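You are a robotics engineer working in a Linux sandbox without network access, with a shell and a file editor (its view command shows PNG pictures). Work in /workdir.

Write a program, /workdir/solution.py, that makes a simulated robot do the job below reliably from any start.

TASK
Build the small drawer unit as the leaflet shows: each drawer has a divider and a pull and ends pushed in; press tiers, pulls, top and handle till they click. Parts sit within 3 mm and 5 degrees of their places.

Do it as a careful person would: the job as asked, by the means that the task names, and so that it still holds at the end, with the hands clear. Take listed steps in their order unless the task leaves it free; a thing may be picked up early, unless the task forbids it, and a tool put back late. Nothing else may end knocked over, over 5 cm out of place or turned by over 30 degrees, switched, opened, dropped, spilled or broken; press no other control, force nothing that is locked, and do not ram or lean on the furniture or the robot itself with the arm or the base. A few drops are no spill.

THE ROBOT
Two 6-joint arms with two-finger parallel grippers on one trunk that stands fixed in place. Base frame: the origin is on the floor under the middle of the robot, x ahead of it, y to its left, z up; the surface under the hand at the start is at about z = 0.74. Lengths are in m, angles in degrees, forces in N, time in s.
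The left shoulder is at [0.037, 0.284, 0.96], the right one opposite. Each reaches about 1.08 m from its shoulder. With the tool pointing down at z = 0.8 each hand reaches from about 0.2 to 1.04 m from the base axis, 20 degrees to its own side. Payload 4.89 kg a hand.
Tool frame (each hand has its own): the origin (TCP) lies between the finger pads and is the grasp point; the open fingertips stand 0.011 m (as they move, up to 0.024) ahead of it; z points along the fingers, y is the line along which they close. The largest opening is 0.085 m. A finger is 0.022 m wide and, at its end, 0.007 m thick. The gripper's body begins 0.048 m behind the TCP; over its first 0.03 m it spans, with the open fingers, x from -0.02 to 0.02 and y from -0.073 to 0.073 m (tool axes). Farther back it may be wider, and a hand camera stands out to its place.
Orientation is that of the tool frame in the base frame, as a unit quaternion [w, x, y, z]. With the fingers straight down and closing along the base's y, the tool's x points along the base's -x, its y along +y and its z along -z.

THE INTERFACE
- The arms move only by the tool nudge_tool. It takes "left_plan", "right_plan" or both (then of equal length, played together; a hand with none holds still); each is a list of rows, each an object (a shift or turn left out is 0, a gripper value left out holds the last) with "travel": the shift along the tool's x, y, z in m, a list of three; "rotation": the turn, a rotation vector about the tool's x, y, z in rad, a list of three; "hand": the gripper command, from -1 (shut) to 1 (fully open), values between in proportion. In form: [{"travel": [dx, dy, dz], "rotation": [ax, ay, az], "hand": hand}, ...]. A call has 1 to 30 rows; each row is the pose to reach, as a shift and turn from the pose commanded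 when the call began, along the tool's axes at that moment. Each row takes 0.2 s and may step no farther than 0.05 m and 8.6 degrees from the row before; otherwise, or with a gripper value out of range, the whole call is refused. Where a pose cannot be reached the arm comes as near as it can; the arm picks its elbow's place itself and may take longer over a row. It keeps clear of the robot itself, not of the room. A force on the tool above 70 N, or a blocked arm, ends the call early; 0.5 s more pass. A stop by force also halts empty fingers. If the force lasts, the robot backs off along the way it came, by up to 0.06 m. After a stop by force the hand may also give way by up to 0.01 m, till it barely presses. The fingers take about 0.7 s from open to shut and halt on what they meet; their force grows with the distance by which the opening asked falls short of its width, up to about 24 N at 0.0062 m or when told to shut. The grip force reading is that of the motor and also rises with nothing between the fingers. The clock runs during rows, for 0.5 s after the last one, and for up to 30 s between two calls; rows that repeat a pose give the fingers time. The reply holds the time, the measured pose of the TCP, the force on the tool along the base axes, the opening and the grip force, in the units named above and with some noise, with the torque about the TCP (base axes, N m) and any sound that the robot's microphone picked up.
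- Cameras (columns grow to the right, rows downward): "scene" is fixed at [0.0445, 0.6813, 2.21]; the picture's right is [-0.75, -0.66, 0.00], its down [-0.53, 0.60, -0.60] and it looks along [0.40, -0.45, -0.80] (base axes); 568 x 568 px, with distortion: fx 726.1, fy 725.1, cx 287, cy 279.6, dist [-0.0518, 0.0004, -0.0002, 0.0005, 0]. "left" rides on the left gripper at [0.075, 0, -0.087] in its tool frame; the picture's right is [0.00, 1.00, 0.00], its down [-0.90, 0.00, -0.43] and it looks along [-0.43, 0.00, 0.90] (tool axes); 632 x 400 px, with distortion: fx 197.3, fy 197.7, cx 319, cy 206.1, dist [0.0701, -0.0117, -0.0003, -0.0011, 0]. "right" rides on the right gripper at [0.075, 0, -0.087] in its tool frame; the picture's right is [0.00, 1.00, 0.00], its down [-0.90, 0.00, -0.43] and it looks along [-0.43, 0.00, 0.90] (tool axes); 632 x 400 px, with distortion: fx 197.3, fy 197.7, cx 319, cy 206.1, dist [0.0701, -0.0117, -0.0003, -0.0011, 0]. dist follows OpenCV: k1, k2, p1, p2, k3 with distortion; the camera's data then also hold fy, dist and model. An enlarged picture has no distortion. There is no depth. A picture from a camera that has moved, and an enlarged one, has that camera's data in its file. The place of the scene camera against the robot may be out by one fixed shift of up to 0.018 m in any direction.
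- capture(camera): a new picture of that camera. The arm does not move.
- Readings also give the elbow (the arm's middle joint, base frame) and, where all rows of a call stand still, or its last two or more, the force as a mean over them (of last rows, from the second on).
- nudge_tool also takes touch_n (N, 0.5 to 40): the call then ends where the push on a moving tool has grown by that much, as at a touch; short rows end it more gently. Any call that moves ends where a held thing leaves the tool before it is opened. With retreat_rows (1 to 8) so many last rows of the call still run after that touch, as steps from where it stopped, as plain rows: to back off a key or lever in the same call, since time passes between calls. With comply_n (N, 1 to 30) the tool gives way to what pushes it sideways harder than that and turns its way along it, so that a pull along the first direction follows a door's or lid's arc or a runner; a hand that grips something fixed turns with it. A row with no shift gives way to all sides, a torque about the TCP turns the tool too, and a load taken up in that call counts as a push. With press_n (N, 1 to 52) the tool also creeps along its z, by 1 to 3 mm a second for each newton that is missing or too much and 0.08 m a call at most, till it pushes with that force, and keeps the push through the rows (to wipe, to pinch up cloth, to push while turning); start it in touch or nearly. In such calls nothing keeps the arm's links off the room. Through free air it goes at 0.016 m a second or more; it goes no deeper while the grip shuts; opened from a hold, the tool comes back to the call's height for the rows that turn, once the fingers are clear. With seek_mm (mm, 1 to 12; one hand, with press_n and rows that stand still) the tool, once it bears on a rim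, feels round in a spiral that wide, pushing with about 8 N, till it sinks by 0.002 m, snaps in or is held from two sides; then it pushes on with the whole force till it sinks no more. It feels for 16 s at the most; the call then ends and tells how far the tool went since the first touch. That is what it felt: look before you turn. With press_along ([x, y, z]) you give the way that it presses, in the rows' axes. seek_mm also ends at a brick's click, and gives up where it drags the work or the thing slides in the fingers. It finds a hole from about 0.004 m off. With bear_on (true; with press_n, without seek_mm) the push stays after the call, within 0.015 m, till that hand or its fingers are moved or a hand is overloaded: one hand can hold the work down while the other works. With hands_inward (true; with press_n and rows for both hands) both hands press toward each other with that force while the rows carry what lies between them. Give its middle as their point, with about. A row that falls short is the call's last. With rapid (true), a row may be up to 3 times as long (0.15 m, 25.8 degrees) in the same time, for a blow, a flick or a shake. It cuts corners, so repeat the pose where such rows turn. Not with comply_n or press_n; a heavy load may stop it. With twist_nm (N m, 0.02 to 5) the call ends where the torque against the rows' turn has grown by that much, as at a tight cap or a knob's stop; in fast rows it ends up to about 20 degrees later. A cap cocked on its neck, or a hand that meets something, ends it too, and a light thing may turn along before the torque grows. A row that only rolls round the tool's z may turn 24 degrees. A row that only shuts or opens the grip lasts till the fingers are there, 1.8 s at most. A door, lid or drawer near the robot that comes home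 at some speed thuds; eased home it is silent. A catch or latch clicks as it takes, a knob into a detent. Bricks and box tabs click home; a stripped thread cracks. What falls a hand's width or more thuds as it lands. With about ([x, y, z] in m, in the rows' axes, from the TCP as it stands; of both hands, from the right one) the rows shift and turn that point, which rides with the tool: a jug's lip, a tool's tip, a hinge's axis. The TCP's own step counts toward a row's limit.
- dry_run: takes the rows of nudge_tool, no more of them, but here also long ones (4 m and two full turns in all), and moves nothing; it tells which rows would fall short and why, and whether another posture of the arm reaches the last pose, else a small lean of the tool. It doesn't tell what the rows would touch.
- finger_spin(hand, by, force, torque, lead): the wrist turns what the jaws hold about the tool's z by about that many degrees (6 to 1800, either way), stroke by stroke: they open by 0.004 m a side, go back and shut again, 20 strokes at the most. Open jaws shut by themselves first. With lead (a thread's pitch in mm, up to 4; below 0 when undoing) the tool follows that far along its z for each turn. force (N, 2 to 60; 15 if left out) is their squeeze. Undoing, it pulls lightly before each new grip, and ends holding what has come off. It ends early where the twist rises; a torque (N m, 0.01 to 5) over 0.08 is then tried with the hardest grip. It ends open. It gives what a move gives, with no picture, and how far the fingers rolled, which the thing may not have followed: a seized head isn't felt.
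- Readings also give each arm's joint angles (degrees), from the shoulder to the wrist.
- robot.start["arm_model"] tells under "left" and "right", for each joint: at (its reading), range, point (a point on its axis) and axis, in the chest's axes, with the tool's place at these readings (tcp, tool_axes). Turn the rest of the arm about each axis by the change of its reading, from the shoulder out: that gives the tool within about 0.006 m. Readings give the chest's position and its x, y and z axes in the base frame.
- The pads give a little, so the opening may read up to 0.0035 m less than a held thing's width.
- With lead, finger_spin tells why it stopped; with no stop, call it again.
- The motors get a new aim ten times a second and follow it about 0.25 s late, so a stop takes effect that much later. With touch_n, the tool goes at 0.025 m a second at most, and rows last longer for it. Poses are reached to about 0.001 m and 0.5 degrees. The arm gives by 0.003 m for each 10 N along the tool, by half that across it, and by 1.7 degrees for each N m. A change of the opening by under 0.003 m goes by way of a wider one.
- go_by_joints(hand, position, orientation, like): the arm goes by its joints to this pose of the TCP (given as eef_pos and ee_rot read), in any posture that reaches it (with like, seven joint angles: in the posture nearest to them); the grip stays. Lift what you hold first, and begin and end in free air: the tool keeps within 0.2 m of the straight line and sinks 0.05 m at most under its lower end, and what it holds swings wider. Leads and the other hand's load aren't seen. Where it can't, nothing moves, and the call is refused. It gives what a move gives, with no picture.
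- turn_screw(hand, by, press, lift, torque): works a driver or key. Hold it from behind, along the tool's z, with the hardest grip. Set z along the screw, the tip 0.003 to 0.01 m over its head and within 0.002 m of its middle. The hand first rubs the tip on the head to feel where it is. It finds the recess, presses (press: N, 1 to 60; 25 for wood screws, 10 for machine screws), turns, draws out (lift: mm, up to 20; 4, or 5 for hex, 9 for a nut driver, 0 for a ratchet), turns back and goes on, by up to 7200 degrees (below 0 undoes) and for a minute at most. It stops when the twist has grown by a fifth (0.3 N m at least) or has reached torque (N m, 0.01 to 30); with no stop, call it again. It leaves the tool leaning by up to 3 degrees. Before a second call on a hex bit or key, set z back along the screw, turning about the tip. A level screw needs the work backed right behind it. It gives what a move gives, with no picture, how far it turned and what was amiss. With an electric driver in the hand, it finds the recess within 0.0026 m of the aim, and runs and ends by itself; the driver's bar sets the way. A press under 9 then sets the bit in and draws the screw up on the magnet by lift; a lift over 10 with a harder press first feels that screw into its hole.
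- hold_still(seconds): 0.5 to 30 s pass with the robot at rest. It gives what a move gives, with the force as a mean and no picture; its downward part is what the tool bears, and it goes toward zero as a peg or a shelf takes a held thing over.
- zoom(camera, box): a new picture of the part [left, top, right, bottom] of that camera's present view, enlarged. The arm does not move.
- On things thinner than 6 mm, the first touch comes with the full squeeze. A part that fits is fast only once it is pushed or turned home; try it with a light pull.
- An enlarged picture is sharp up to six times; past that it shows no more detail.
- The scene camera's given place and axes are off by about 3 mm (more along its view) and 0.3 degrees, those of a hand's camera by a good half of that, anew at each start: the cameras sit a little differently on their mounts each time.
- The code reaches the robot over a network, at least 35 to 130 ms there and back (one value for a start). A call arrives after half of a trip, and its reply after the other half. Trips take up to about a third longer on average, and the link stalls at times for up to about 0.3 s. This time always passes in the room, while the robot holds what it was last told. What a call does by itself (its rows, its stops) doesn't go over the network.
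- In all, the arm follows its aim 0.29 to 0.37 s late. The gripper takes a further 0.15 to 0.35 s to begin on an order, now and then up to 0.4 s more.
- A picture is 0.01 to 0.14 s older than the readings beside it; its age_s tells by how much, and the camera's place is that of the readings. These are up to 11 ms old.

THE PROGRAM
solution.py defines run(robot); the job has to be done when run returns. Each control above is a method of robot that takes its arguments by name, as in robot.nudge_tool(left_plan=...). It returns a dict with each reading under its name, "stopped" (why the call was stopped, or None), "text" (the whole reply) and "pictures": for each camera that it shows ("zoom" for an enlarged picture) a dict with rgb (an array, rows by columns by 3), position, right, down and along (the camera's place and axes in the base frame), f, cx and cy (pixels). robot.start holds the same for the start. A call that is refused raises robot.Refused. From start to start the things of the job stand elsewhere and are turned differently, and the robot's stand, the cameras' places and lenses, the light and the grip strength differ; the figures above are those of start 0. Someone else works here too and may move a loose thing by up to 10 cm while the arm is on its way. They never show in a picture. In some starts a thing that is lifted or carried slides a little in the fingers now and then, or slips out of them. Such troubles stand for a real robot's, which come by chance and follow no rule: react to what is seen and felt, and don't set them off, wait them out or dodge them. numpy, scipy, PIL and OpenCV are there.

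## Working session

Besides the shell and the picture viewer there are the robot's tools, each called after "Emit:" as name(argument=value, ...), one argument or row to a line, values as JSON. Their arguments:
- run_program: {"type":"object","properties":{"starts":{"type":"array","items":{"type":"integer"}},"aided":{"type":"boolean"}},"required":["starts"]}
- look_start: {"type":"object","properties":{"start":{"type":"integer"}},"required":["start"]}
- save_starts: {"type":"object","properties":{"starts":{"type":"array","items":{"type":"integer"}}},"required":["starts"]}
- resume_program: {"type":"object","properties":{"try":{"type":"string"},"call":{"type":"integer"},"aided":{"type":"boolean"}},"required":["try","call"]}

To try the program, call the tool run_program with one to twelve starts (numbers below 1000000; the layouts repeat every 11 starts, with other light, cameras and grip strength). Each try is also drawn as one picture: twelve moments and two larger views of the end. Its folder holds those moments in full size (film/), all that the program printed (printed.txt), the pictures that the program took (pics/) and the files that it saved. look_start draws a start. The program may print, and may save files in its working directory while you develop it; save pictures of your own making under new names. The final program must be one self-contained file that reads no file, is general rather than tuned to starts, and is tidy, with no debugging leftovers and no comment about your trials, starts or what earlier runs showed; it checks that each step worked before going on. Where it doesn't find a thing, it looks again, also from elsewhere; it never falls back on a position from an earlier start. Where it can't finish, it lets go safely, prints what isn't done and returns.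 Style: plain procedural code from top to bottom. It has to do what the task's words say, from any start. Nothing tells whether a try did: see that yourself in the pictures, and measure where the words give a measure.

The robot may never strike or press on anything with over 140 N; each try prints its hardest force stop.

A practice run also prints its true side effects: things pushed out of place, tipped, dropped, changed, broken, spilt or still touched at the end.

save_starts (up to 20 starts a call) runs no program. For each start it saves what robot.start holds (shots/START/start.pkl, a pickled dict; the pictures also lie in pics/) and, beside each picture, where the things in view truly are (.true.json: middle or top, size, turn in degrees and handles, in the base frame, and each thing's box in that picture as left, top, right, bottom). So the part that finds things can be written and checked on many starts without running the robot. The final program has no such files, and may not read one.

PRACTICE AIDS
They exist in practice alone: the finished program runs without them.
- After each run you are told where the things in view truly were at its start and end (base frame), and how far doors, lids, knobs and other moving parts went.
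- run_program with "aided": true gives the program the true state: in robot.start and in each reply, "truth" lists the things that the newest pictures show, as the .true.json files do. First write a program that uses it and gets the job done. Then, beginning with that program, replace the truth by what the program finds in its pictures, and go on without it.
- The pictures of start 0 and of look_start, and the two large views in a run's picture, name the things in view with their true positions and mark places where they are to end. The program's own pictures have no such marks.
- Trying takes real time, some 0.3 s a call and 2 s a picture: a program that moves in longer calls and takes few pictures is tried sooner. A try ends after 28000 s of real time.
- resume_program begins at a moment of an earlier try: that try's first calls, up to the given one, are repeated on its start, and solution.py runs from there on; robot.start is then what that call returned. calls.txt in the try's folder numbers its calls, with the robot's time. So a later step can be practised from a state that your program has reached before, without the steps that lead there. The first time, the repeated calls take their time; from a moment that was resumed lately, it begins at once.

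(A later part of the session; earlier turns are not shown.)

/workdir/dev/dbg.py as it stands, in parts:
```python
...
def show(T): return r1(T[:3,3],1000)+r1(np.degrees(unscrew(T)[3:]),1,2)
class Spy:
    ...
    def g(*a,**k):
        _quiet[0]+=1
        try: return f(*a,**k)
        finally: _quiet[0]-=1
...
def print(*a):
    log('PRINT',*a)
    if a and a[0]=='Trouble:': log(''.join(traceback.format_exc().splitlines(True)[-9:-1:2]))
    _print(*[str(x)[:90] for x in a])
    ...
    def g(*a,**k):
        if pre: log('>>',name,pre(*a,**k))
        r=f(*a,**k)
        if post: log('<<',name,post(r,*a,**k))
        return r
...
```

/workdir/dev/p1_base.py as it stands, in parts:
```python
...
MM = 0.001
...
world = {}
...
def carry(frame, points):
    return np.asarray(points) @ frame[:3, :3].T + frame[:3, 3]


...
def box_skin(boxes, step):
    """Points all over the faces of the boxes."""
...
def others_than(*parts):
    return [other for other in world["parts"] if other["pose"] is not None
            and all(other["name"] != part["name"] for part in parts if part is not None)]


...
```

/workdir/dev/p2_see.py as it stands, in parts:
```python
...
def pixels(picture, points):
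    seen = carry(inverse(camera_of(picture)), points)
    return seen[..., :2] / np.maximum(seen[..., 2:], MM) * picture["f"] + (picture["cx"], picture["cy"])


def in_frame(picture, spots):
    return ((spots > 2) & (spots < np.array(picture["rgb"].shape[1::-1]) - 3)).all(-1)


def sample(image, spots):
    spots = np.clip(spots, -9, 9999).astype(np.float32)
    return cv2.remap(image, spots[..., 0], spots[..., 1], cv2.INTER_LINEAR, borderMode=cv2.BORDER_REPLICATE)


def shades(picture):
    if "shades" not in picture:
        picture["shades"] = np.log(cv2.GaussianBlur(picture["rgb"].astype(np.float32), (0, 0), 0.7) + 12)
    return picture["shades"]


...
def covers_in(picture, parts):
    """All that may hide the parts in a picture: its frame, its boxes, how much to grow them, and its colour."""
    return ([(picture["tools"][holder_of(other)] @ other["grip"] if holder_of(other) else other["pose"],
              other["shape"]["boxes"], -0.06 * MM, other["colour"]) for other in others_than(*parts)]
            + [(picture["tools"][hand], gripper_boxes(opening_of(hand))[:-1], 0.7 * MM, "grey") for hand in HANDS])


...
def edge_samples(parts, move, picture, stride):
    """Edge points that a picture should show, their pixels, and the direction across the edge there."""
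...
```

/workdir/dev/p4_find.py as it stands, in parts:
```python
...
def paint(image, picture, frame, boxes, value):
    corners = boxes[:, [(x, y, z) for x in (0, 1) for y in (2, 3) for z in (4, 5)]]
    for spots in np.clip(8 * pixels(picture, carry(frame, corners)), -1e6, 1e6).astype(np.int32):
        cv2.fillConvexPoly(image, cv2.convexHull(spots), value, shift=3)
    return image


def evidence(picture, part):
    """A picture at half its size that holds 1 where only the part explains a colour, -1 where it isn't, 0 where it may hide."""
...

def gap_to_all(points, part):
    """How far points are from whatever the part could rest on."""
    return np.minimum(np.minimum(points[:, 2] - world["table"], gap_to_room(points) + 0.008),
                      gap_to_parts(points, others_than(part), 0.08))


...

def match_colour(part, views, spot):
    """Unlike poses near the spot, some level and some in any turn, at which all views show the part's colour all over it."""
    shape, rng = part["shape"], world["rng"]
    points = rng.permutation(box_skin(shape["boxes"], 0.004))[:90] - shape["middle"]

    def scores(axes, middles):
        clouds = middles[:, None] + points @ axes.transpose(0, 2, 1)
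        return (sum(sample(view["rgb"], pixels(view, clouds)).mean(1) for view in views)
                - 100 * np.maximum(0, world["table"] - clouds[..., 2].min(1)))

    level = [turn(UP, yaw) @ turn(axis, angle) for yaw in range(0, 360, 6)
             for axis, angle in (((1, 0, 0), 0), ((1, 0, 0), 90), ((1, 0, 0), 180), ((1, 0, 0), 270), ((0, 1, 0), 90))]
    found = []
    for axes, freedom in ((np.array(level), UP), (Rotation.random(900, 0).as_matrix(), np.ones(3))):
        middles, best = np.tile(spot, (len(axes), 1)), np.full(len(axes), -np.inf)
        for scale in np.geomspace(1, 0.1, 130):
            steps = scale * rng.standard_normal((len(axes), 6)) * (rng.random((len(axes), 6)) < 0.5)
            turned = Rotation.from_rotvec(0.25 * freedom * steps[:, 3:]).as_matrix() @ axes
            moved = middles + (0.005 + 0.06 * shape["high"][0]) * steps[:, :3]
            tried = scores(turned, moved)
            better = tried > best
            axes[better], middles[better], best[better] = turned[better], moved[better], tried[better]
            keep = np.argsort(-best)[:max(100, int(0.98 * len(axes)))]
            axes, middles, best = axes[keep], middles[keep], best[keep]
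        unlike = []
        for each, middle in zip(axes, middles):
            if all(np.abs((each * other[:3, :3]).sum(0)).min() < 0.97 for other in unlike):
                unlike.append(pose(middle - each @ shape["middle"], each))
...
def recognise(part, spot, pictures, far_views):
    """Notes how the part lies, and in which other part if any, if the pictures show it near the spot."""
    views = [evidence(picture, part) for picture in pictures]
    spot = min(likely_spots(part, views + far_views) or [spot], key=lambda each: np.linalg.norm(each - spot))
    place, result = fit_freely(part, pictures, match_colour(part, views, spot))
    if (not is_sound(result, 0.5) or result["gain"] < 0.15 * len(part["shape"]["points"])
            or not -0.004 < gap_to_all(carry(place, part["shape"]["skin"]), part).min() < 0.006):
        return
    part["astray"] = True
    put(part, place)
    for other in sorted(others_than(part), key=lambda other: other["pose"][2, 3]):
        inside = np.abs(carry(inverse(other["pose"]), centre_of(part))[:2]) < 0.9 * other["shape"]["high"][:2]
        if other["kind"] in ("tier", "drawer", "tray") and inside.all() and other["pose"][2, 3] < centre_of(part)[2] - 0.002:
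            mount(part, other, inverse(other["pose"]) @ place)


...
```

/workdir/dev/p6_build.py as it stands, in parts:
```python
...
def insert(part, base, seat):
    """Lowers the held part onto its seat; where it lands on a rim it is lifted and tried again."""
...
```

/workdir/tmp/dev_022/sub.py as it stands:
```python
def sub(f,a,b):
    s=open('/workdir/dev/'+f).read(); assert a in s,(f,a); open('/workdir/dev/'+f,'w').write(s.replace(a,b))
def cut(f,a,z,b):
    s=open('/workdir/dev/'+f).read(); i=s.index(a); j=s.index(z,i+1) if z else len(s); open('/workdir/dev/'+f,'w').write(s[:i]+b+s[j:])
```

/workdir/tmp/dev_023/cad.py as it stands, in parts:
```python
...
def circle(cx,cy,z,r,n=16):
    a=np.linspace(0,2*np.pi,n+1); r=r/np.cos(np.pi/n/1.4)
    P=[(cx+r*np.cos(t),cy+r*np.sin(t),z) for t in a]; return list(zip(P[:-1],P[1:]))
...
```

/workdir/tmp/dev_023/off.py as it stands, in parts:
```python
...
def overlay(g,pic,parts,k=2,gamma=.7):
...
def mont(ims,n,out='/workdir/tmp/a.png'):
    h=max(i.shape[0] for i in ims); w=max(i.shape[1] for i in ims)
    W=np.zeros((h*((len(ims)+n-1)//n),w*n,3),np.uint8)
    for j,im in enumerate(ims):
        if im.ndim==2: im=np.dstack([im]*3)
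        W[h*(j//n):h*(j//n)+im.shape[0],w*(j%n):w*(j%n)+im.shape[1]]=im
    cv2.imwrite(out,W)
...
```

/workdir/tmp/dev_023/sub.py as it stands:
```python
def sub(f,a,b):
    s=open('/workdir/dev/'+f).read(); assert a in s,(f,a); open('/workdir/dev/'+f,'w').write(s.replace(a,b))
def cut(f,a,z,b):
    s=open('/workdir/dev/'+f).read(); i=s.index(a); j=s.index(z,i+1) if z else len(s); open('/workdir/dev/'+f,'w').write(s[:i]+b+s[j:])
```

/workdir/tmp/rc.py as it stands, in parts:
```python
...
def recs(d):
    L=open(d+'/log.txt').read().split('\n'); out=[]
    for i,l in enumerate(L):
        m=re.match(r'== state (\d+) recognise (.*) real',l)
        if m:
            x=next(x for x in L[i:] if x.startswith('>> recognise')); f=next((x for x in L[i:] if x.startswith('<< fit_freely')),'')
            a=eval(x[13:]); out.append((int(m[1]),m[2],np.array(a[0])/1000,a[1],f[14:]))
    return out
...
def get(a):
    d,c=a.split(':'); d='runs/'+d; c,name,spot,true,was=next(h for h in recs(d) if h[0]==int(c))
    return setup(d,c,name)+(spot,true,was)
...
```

View /workdir/tmp/a.png

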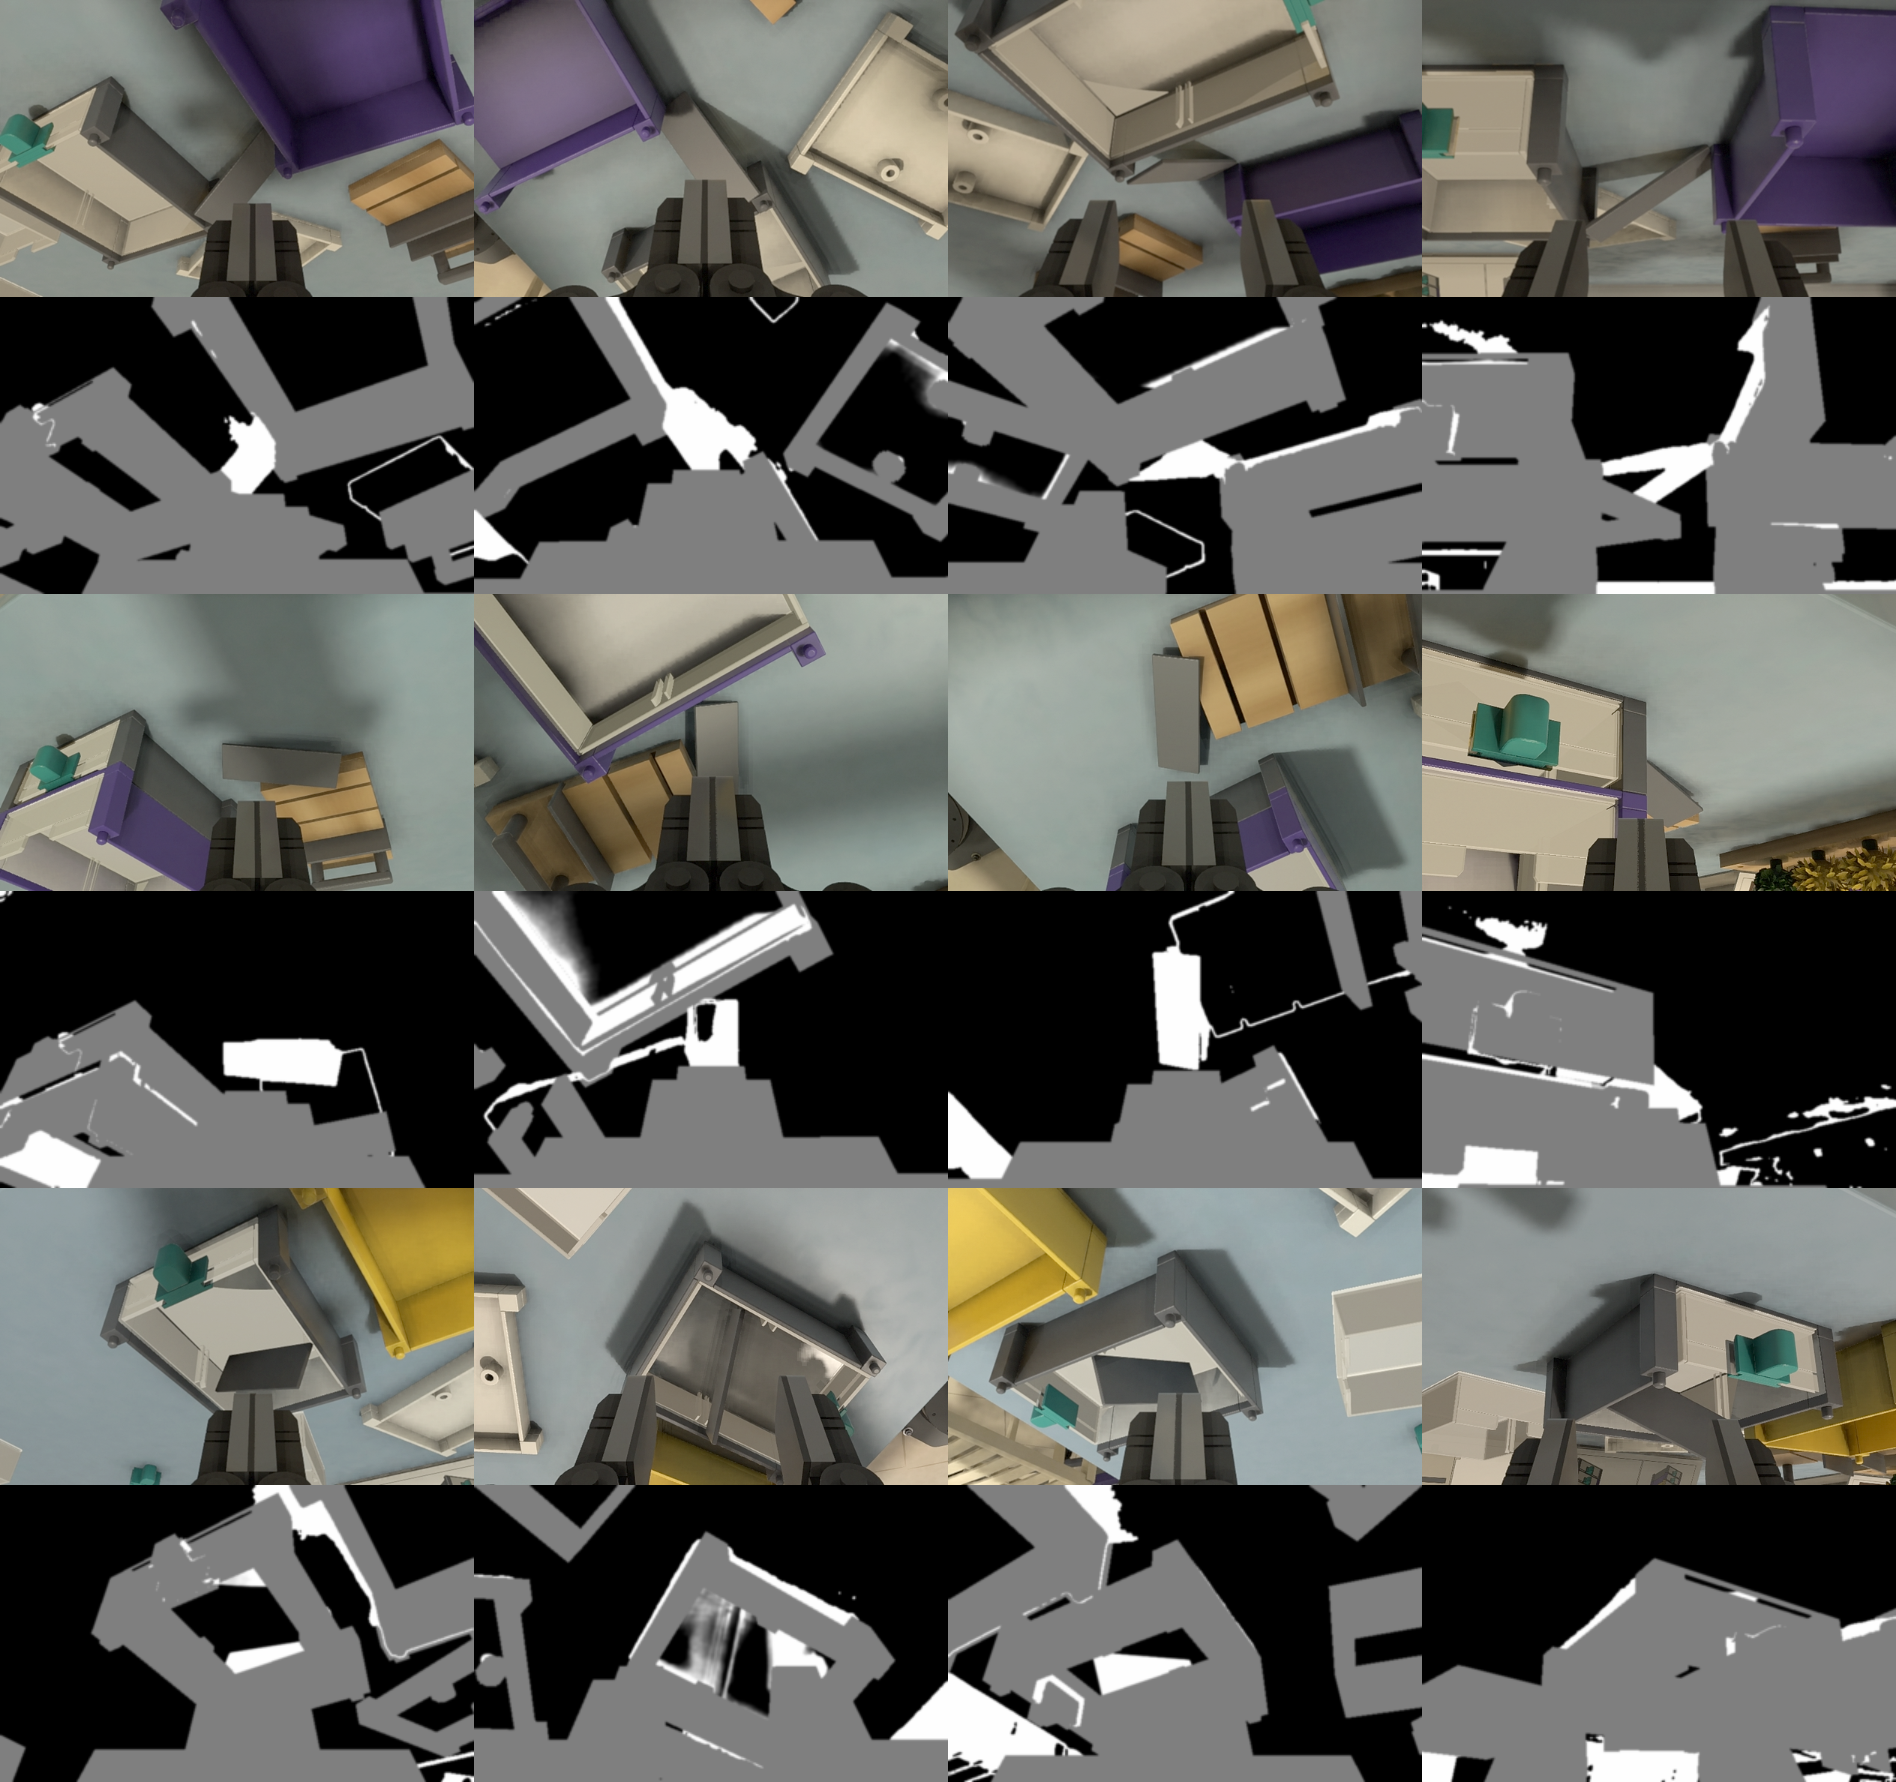

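```bash
cd /workdir && cat > tmp/ed.py <<'E'
import sys; sys.path.insert(0,'dev')
from sub import *
sub('p4_find.py','''def gap_to_all(''','''def new_edges(picture, part):
    """The edges that no known thing explains, at half size: a smooth field of twice the angle across them."""
    dx, dy = (cv2.Sobel(shades(picture), -1, *way) / 4 for way in ((1, 0), (0, 1)))
    field = np.dstack([(dx * dx - dy * dy).sum(2), 2 * (dx * dy).sum(2)]) / ((dx * dx + dy * dy).sum(2)[..., None] + 0.006)
    for other in others_than(part):
        for spot in edge_samples([other], np.eye(4), picture, 1)[1]:
            cv2.circle(field, (round(spot[0]), round(spot[1])), 4, (0, 0), -1)
    for frame, boxes, _, _ in covers_in(picture, world["parts"]):
        paint(field, picture, frame, boxes + 0.002 * np.tile((-1, 1), 3), (0, 0))
    return sum(weight * cv2.GaussianBlur(cv2.pyrDown(field), (0, 0), blur) for weight, blur in ((1, 1.0), (2.5, 4.0)))


def gap_to_all(''')
cut('p4_find.py','def match_colour(','    level = [','''def likeness(part, views, axes, middles):
    """How well the part, in each of many poses, covers what the views show of its colour and of new edges."""
    shape = part["shape"]
    if "probes" not in shape:
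        shape["probes"] = world["rng"].permutation(box_skin(shape["boxes"], 0.004))[:70]
    skin, points, ahead = (middles[:, None] + (each - shape["middle"]) @ axes.transpose(0, 2, 1) for each in (
        shape["probes"], shape["points"][:70], shape["points"][:70] + MM * shape["along"][:70]))
    total = -100 * np.maximum(0, world["table"] - skin[..., 2].min(1))
    for view in views:
        spots = pixels(view, points)
        (dx, dy), (even, odd) = (np.moveaxis(each, -1, 0) for each in (pixels(view, ahead) - spots, sample(view["edges"], spots)))
        edges = (even * (dy * dy - dx * dx) - odd * 2 * dx * dy) / (dx * dx + dy * dy + 0.05)
        total += (CW * sample(view["rgb"], pixels(view, skin)) + EW * in_frame(view, spots) * edges).mean(1) / len(views)
    return total

CW, EW = 1, 1.5

def match_colour(part, views, spot):
    """Unlike poses near the spot, some level and some in any turn, at which the part is most like what the views show."""
    shape, rng = part["shape"], world["rng"]
''')
sub('p4_find.py','tried = scores(turned, moved)','tried = likeness(part, views, turned, moved)')
sub('p4_find.py','views = [evidence(picture, part) for picture in pictures]\n    spot','views = [dict(evidence(picture, part), edges=new_edges(picture, part)) for picture in pictures]\n    spot')
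E
python tmp/ed.py
cat > tmp/t7.py <<'E'
# all recognise cases: t7.py [kind|run:call ...]
import sys; sys.path.insert(0,'tmp')
from rc import *
args=[a for a in sys.argv[1:] if '=' not in a]
for a in sys.argv[1:]:
    if '=' in a: exec(a,g)
cases=[a for a in args if ':' in a]
for d in sorted(glob.glob('runs/02[4-9]_*')+glob.glob('runs/03*')):
    cases+=['%s:%d'%(d[5:],r[0]) for r in recs(d) if any(k in r[1] for k in args)]
ff=g['fit_freely']; last={}
def spy(part,pics,poses):
    r=ff(part,pics,poses); last.update(T=r[0],r=r[1]); return r
g['fit_freely']=spy; ims=[]
for a in cases:
    t=time.time(); part,far,close,spot,true,was=get(a); last.clear()
    recognise(part,spot,close,[evidence(p,part) for p in far]); t=time.time()-t
    T,r=last['T'],last['r']; c=carry(T,part['shape']['middle']); views=[dict(evidence(p,part),edges=new_edges(p,part)) for p in close]
    w=g['CW'],g['EW']; L=[]
    for g['CW'],g['EW'] in((1,0),(0,1)): L.append(likeness(part,views,T[None,:3,:3],c[None])[0])
    g['CW'],g['EW']=w
    tr=min(true,key=lambda q:np.linalg.norm(np.array(q[0])-1000*c),default=([0,0,0],0,0)); off=np.linalg.norm(np.array(tr[0])-1000*c)
    print('%-16s %-9s'%(a[2:],part['name']),'TRUE ' if off<3.5 else 'off%3.0f'%min(off,999),'e%.2f c%.2f g%4.0f Lc%5.2f Le%5.2f gap%5.1f'%(r['edges'],r['colour'],r['gain'],*L,1000*gap_to_all(carry(T,part['shape']['skin']),part).min()),'ACC' if part['pose'] is not None else '   ',np.round(T[2,:3],2),tr[1:],'%.0fs'%t,flush=True)
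    if len(cases)<7: ims+=[cv2.resize(overlay(g,p,[dict(part,pose=T)],1),(474,297)) for p in close]+[cv2.resize(np.uint8(np.clip(200*np.linalg.norm(v['edges'],axis=2),0,255)),(474,297)) for v in views]
if ims: mont(ims,4)
E
python tmp/t7.py 024_start7:155 024_start8:461 024_start5:99
```

```text
4_start7:155     divider 1 TRUE  e0.62 c0.91 g 324 Lc 0.56 Le 0.69 gap -0.6 ACC [-0.53  0.85  0.  ] (-78.0, 90) 10s
4_start8:461     divider 2 TRUE  e0.73 c0.77 g 436 Lc 0.61 Le 0.80 gap  0.3 ACC [ 0.12 -0.95 -0.3 ] (61.0, 108) 9s
4_start5:99      divider 3 TRUE  e0.70 c0.78 g 371 Lc 0.08 Le 0.60 gap  1.0 ACC [-0.42  0.04  0.91] (-74.0, 25) 12s
```

View /workdir/tmp/a.png

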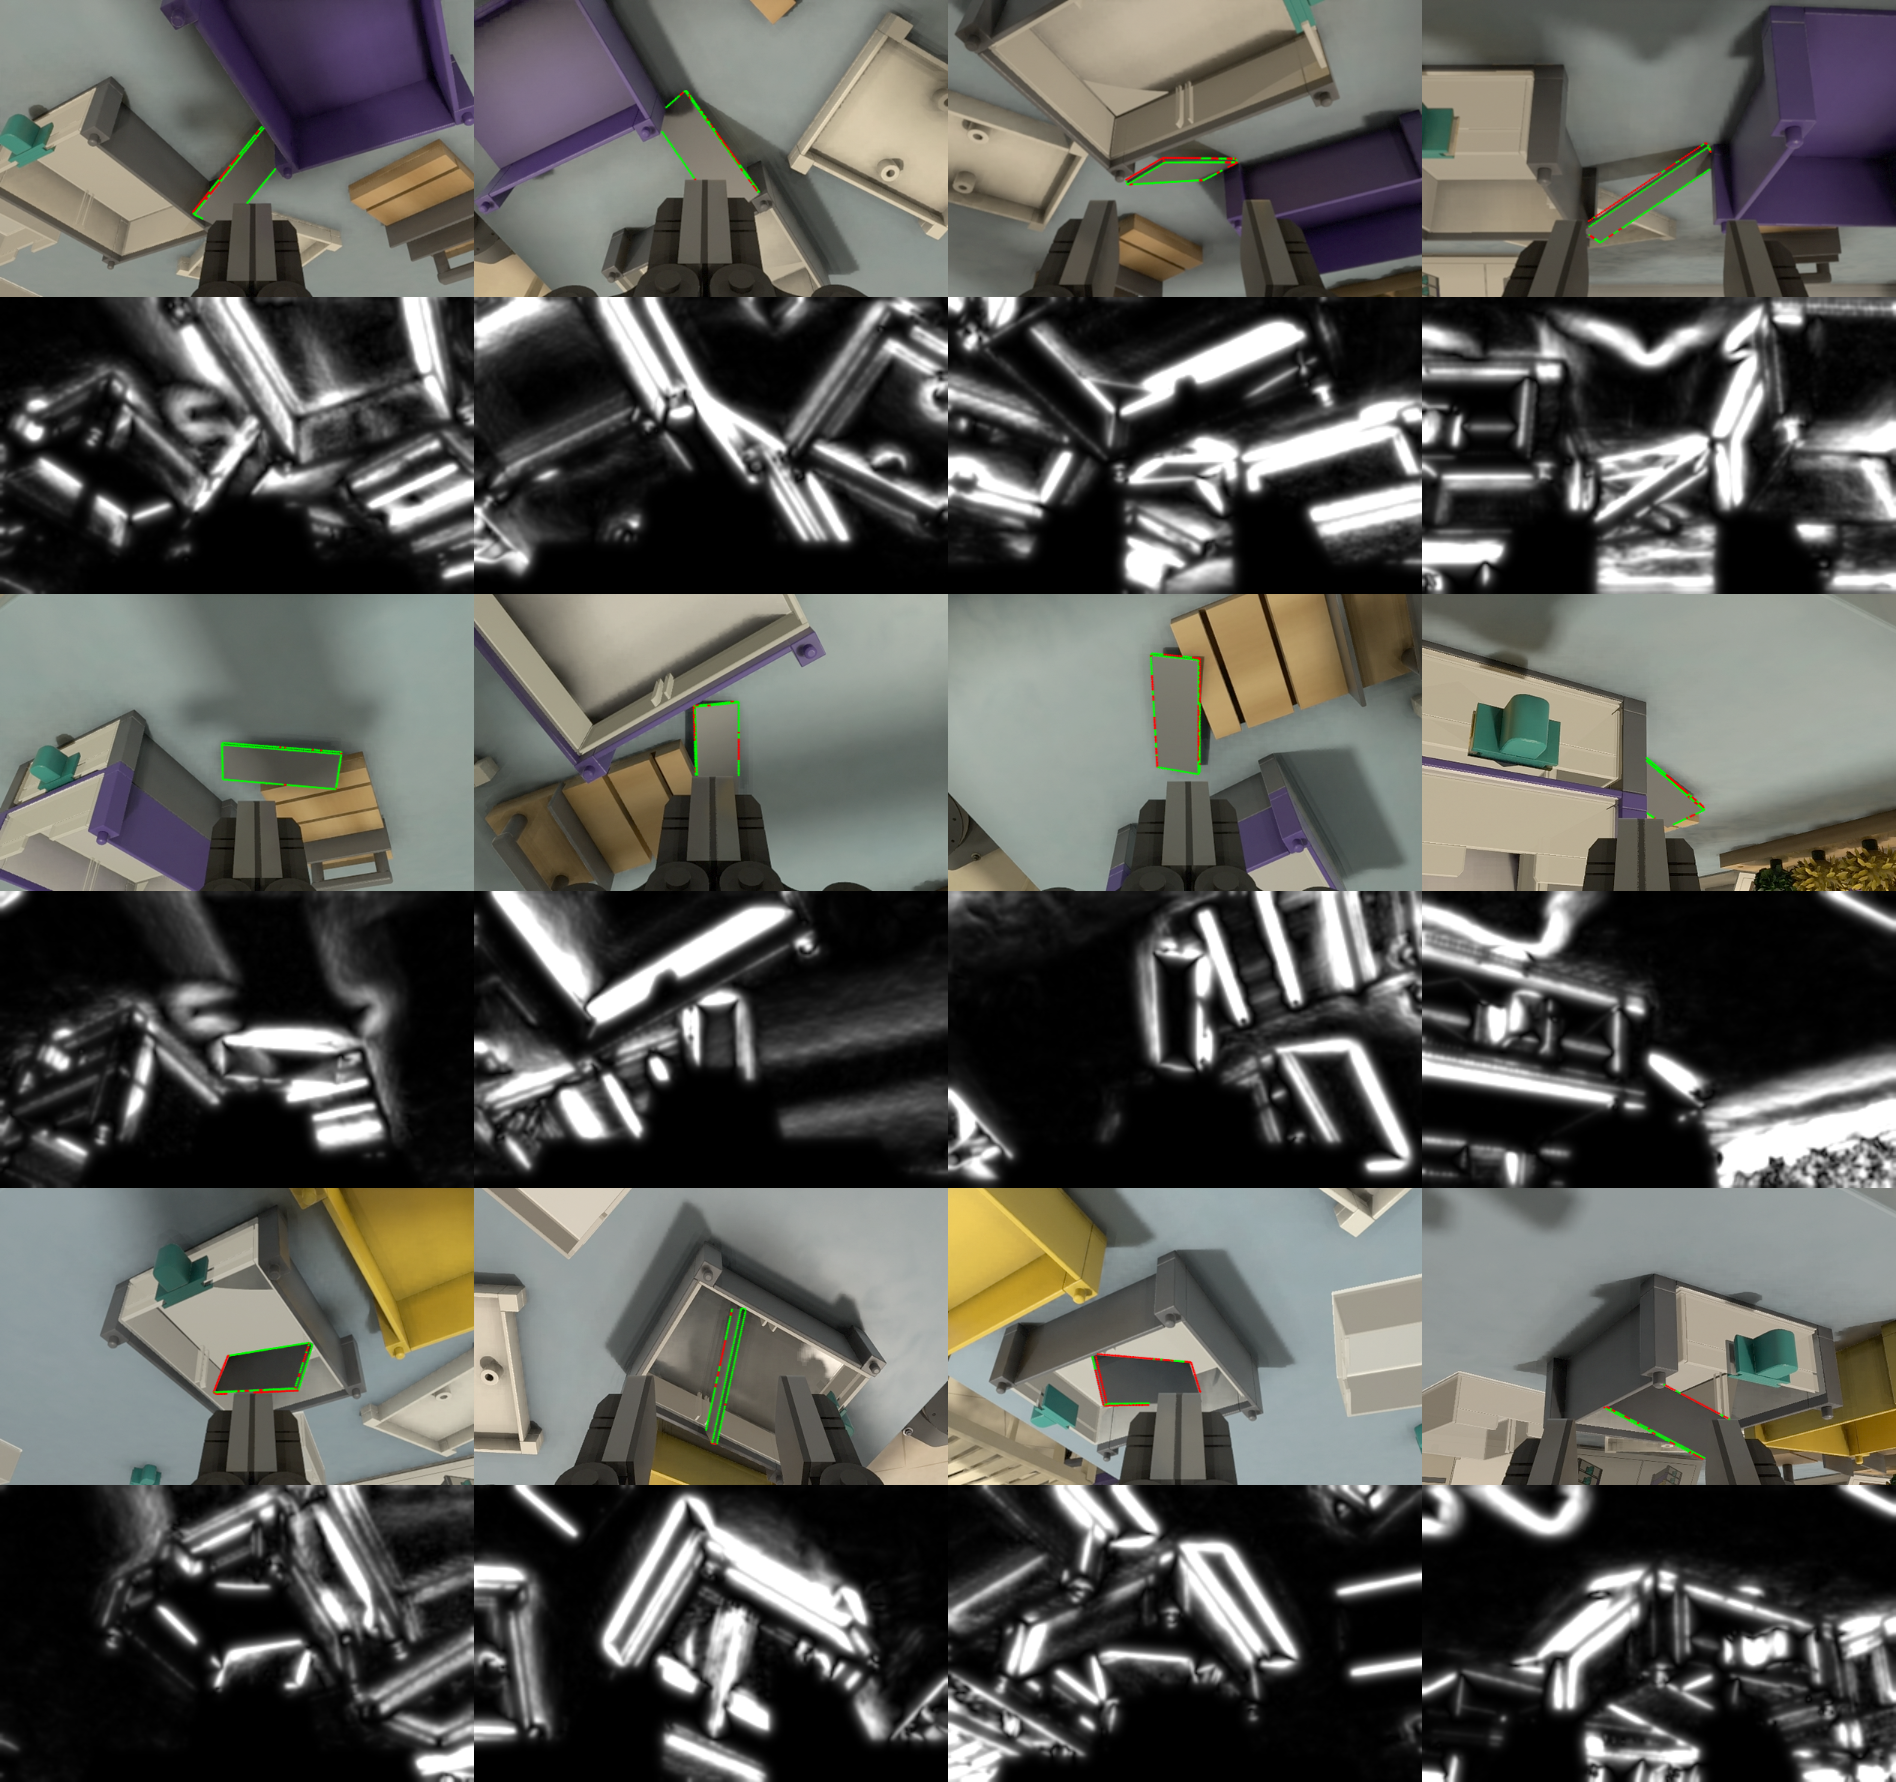

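```bash
cd /workdir && cat > tmp/ed.py <<'E'
import sys; sys.path.insert(0,'dev')
from sub import *
sub('p4_find.py','''    field = np.dstack([(dx * dx - dy * dy).sum(2), 2 * (dx * dy).sum(2)]) / ((dx * dx + dy * dy).sum(2)[..., None] + 0.006)
''','''    slope = np.sqrt((dx * dx + dy * dy).sum(2)) + 1e-6
    sharp = np.clip((slope - cv2.GaussianBlur(slope, (0, 0), 2.5)) / 0.04, 0, 1)
    field = np.dstack([(dx * dx - dy * dy).sum(2), 2 * (dx * dy).sum(2)]) * (sharp / slope ** 2)[..., None]
''')
sub('p4_find.py','((1, 1.0), (2.5, 4.0))','((1.3, 1.0), (3.5, 4.0))')
E
python tmp/ed.py; export OMP_NUM_THREADS=1 OPENBLAS_NUM_THREADS=1; (python tmp/t7.py divider > tmp/o1.txt 2>&1 & python tmp/t7.py pull tier drawer tray handle > tmp/o2.txt 2>&1; wait); cat tmp/o1.txt tmp/o2.txt
```

```text
4_start2:183     divider 1 TRUE  e0.82 c0.83 g 612 Lc 0.74 Le 0.88 gap -0.0 ACC [ 0.   -1.   -0.02] (-92.0, 90) 10s
4_start2:295     divider 2 TRUE  e0.76 c0.78 g 528 Lc 0.42 Le 0.73 gap  0.2 ACC [-0.    0.01 -1.  ] (-84.0, 0) 10s
4_start2:431     divider 3 TRUE  e0.84 c0.87 g 481 Lc 0.40 Le 0.60 gap -6.9     [0.   0.01 1.  ] (-83.0, 0) 10s
4_start2:439     divider 3 off 63 e0.62 c0.42 g 188 Lc 0.09 Le 0.16 gap -1.5 ACC [-0.01 -0.   -1.  ] (89.0, 180) 12s
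4_start2:461     divider 3 off 66 e0.71 c0.29 g 263 Lc 0.05 Le 0.13 gap -0.0     [-0.    0.01  1.  ] (89.0, 180) 12s
4_start2:469     divider 3 off 58 e0.47 c0.27 g 126 Lc 0.02 Le 0.13 gap -1.5     [1.   0.02 0.02] (89.0, 180) 12s
4_start2:478     divider 3 off107 e0.47 c0.58 g  56 Lc 0.32 Le 0.08 gap -2.8     [ 0.12 -0.99 -0.04] (89.0, 180) 12s
4_start2:486     divider 3 off 72 e0.53 c0.94 g  85 Lc 0.28 Le 0.21 gap  6.9     [ 0.05 -0.06 -1.  ] (89.0, 180) 11s
4_start2:499     divider 3 off 66 e0.50 c0.40 g 190 Lc 0.18 Le 0.18 gap -1.1 ACC [ 0.   -0.99 -0.13] (89.0, 180) 17s
4_start2:512     divider 3 off 59 e0.53 c0.67 g  86 Lc 0.18 Le 0.24 gap -1.4 ACC [-0.95  0.23 -0.2 ] (89.0, 180) 15s
4_start2:534     divider 3 off 51 e0.46 c0.60 g 216 Lc 0.08 Le 0.18 gap -0.4     [ 0.01 -0.02 -1.  ] (-90.0, 0) 13s
4_start2:556     divider 3 off 61 e0.61 c0.35 g 196 Lc-0.14 Le 0.10 gap -1.2     [ 1.  0. -0.] (89.0, 180) 12s
4_start2:564     divider 3 off 70 e0.73 c0.40 g 183 Lc 0.13 Le 0.20 gap  0.1 ACC [ 0.01  0.08 -1.  ] (89.0, 180) 13s
4_start2:572     divider 3 off 85 e0.45 c0.30 g 179 Lc 0.06 Le 0.24 gap -1.9     [0.   0.02 1.  ] (89.0, 180) 14s
4_start5:99      divider 3 TRUE  e0.70 c0.77 g 371 Lc 0.08 Le 0.52 gap  1.0 ACC [-0.42  0.04  0.91] (-74.0, 25) 13s
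4_start5:107     divider 3 off999 e0.50 c0.27 g 188 Lc 0.01 Le 0.14 gap -2.0     [ 0.01 -0.89  0.46] (0, 0) 13s
4_start5:147     divider 3 TRUE  e0.76 c0.70 g 295 Lc 0.38 Le 0.42 gap  0.4 ACC [-0.   -1.    0.04] (-31.0, 90) 13s
4_start5:172     divider 3 TRUE  e0.85 c0.77 g 352 Lc 0.28 Le 0.43 gap  0.6 ACC [ 0.   -1.    0.04] (-31.0, 90) 11s
4_start5:185     divider 3 TRUE  e0.83 c0.40 g 372 Lc 0.34 Le 0.44 gap  0.3 ACC [-0.   -1.   -0.04] (-31.0, 90) 12s
4_start5:199     divider 3 TRUE  e0.84 c0.44 g 374 Lc 0.32 Le 0.49 gap  0.0 ACC [ 0.    1.   -0.04] (-31.0, 90) 12s
4_start5:213     divider 3 TRUE  e0.80 c0.41 g 347 Lc 0.36 Le 0.44 gap  0.9 ACC [ 0.   -1.    0.01] (-31.0, 90) 14s
Traceback (most recent call last):
  File "/workdir/tmp/t7.py", line 15, in <module>
    t=time.time(); part,far,close,spot,true,was=get(a); last.clear()
                                                ~~~^^^
  File "/workdir/tmp/rc.py", line 22, in get
    return setup(d,c,name)+(spot,true,was)
           ~~~~~^^^^^^^^^^
  File "/workdir/tmp/rc.py", line 14, in setup
    state(g,d+'/state_%03d.pkl'%c); part=named(name)
                                         ~~~~~^^^^^^
  File "code", line 253, in named
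StopIteration
4_start2:82      pull 1    TRUE  e0.76 c0.97 g 670 Lc 0.95 Le 0.47 gap  1.2 ACC [0.82 0.58 0.01] (94.0, 90) 12s
4_start2:97      pull 1    TRUE  e0.74 c0.93 g 704 Lc 0.94 Le 0.46 gap  1.2 ACC [0.81 0.58 0.  ] (98.0, 90) 11s
4_start2:111     pull 1    TRUE  e0.71 c0.94 g 629 Lc 0.92 Le 0.45 gap  1.1 ACC [0.81 0.58 0.  ] (102.0, 90) 12s
4_start2:125     pull 1    TRUE  e0.72 c0.92 g 692 Lc 0.92 Le 0.50 gap  0.2 ACC [0.81 0.58 0.01] (109.0, 90) 11s
4_start2:638     top tray  TRUE  e0.72 c0.89 g1296 Lc 0.60 Le 0.57 gap  0.7 ACC [ 0.08 -0.07  0.99] (-92.0, 6) 15s
4_start2:646     top tray  off129 e0.47 c0.99 g 300 Lc 0.49 Le-0.04 gap -3.1     [ 0.86 -0.   -0.51] (-35.0, 180) 13s
4_start2:654     top tray  off999 e0.42 c0.87 g 385 Lc 0.71 Le 0.25 gap -1.0     [ 0.66 -0.01 -0.75] (0, 0) 15s
4_start2:662     top tray  off999 e0.36 c0.75 g 158 Lc 0.35 Le 0.05 gap -5.5     [0.23 0.05 0.97] (0, 0) 16s
4_start2:684     top tray  TRUE  e0.83 c0.93 g 809 Lc 0.79 Le 0.35 gap  0.1 ACC [ 0. -0. -1.] (-35.0, 180) 17s
4_start5:139     yellow tier TRUE  e0.75 c0.94 g1325 Lc 0.72 Le 0.42 gap -0.8 ACC [-0.  0.  1.] (-91.0, 0) 14s
4_start5:295     pull 2    TRUE  e0.67 c0.90 g 676 Lc 0.79 Le 0.43 gap  0.4 ACC [ 0.01 -1.   -0.01] (-96.0, 90) 13s
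4_start5:472     pull 2    TRUE  e0.71 c0.89 g 841 Lc 0.82 Le 0.58 gap  0.4 ACC [ 0. -0. -1.] (90.0, 180) 13s
4_start5:677     pull 3    TRUE  e0.69 c0.92 g 707 Lc 0.94 Le 0.44 gap  0.7 ACC [ 0.    0.02 -1.  ] (88.0, 180) 11s
4_start5:771     pull 3    TRUE  e0.68 c0.86 g 728 Lc 0.78 Le 0.61 gap  0.4 ACC [-0.   -0.01 -1.  ] (89.0, 180) 13s
4_start5:900     top tray  TRUE  e0.79 c0.90 g1521 Lc 0.55 Le 0.68 gap  0.3 ACC [-0. -0.  1.] (44.0, 0) 12s
4_start7:94      pull 3    TRUE  e0.65 c0.87 g 555 Lc 0.76 Le 0.38 gap  0.3 ACC [-0.01 -1.   -0.01] (-102.0, 90) 16s
4_start7:314     drawer 2  TRUE  e0.73 c0.99 g1018 Lc 0.66 Le 0.45 gap  0.3 ACC [-0. -0.  1.] (124.0, 0) 15s
4_start7:363     pull 2    TRUE  e0.65 c0.94 g 594 Lc 0.92 Le 0.32 gap  0.6 ACC [-0.81  0.59  0.01] (93.0, 90) 15s
4_start7:524     pull 1    TRUE  e0.69 c0.87 g 761 Lc 0.84 Le 0.63 gap -0.0 ACC [-0.01  0.   -1.  ] (-36.0, 180) 11s
4_start7:660     top tray  TRUE  e0.74 c0.90 g1285 Lc 0.62 Le 0.52 gap -0.3 ACC [0. 0. 1.] (33.0, 0) 15s
4_start7:714     handle    TRUE  e0.60 c0.96 g 383 Lc 0.84 Le 0.55 gap  0.4 ACC [-0.  1.  0.] (112.0, 90) 14s
4_start8:96      pull 2    TRUE  e0.76 c0.93 g 870 Lc 0.95 Le 0.30 gap  0.5 ACC [-0.   -0.01  1.  ] (53.0, 0) 13s
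4_start8:309     pull 3    TRUE  e0.74 c0.63 g 730 Lc 0.31 Le 0.41 gap  0.8 ACC [0.01 1.   0.01] (127.0, 90) 16s
4_start8:322     pull 3    TRUE  e0.80 c0.71 g 680 Lc 0.45 Le 0.48 gap  1.5 ACC [0.15 0.99 0.01] (127.0, 90) 14s
4_start8:337     pull 3    TRUE  e0.80 c0.74 g 462 Lc 0.43 Le 0.27 gap -0.4 ACC [-0.  1.  0.] (126.0, 90) 11s
4_start8:351     pull 3    TRUE  e0.77 c0.75 g 422 Lc 0.44 Le 0.28 gap -0.2 ACC [ 0.09  1.   -0.  ] (125.0, 90) 16s
4_start8:365     pull 3    TRUE  e0.77 c0.75 g 434 Lc 0.44 Le 0.28 gap -0.1 ACC [ 0.06  1.   -0.  ] (125.0, 90) 14s
4_start8:379     pull 3    TRUE  e0.77 c0.75 g 425 Lc 0.43 Le 0.28 gap -0.2 ACC [0.08 1.   0.  ] (124.0, 90) 13s
4_start8:401     pull 3    TRUE  e0.74 c0.64 g 691 Lc 0.55 Le 0.39 gap -0.1 ACC [0.09 1.   0.01] (124.0, 90) 14s
4_start8:414     pull 3    TRUE  e0.80 c0.74 g 685 Lc 0.40 Le 0.45 gap -0.4 ACC [0.08 1.   0.02] (124.0, 90) 12s
Traceback (most recent call last):
  File "/workdir/tmp/t7.py", line 15, in <module>
    t=time.time(); part,far,close,spot,true,was=get(a); last.clear()
                                                ~~~^^^
  File "/workdir/tmp/rc.py", line 22, in get
    return setup(d,c,name)+(spot,true,was)
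           ~~~~~^^^^^^^^^^
  File "/workdir/tmp/rc.py", line 14, in setup
    state(g,d+'/state_%03d.pkl'%c); part=named(name)
                                         ~~~~~^^^^^^
  File "code", line 253, in named
StopIteration
```

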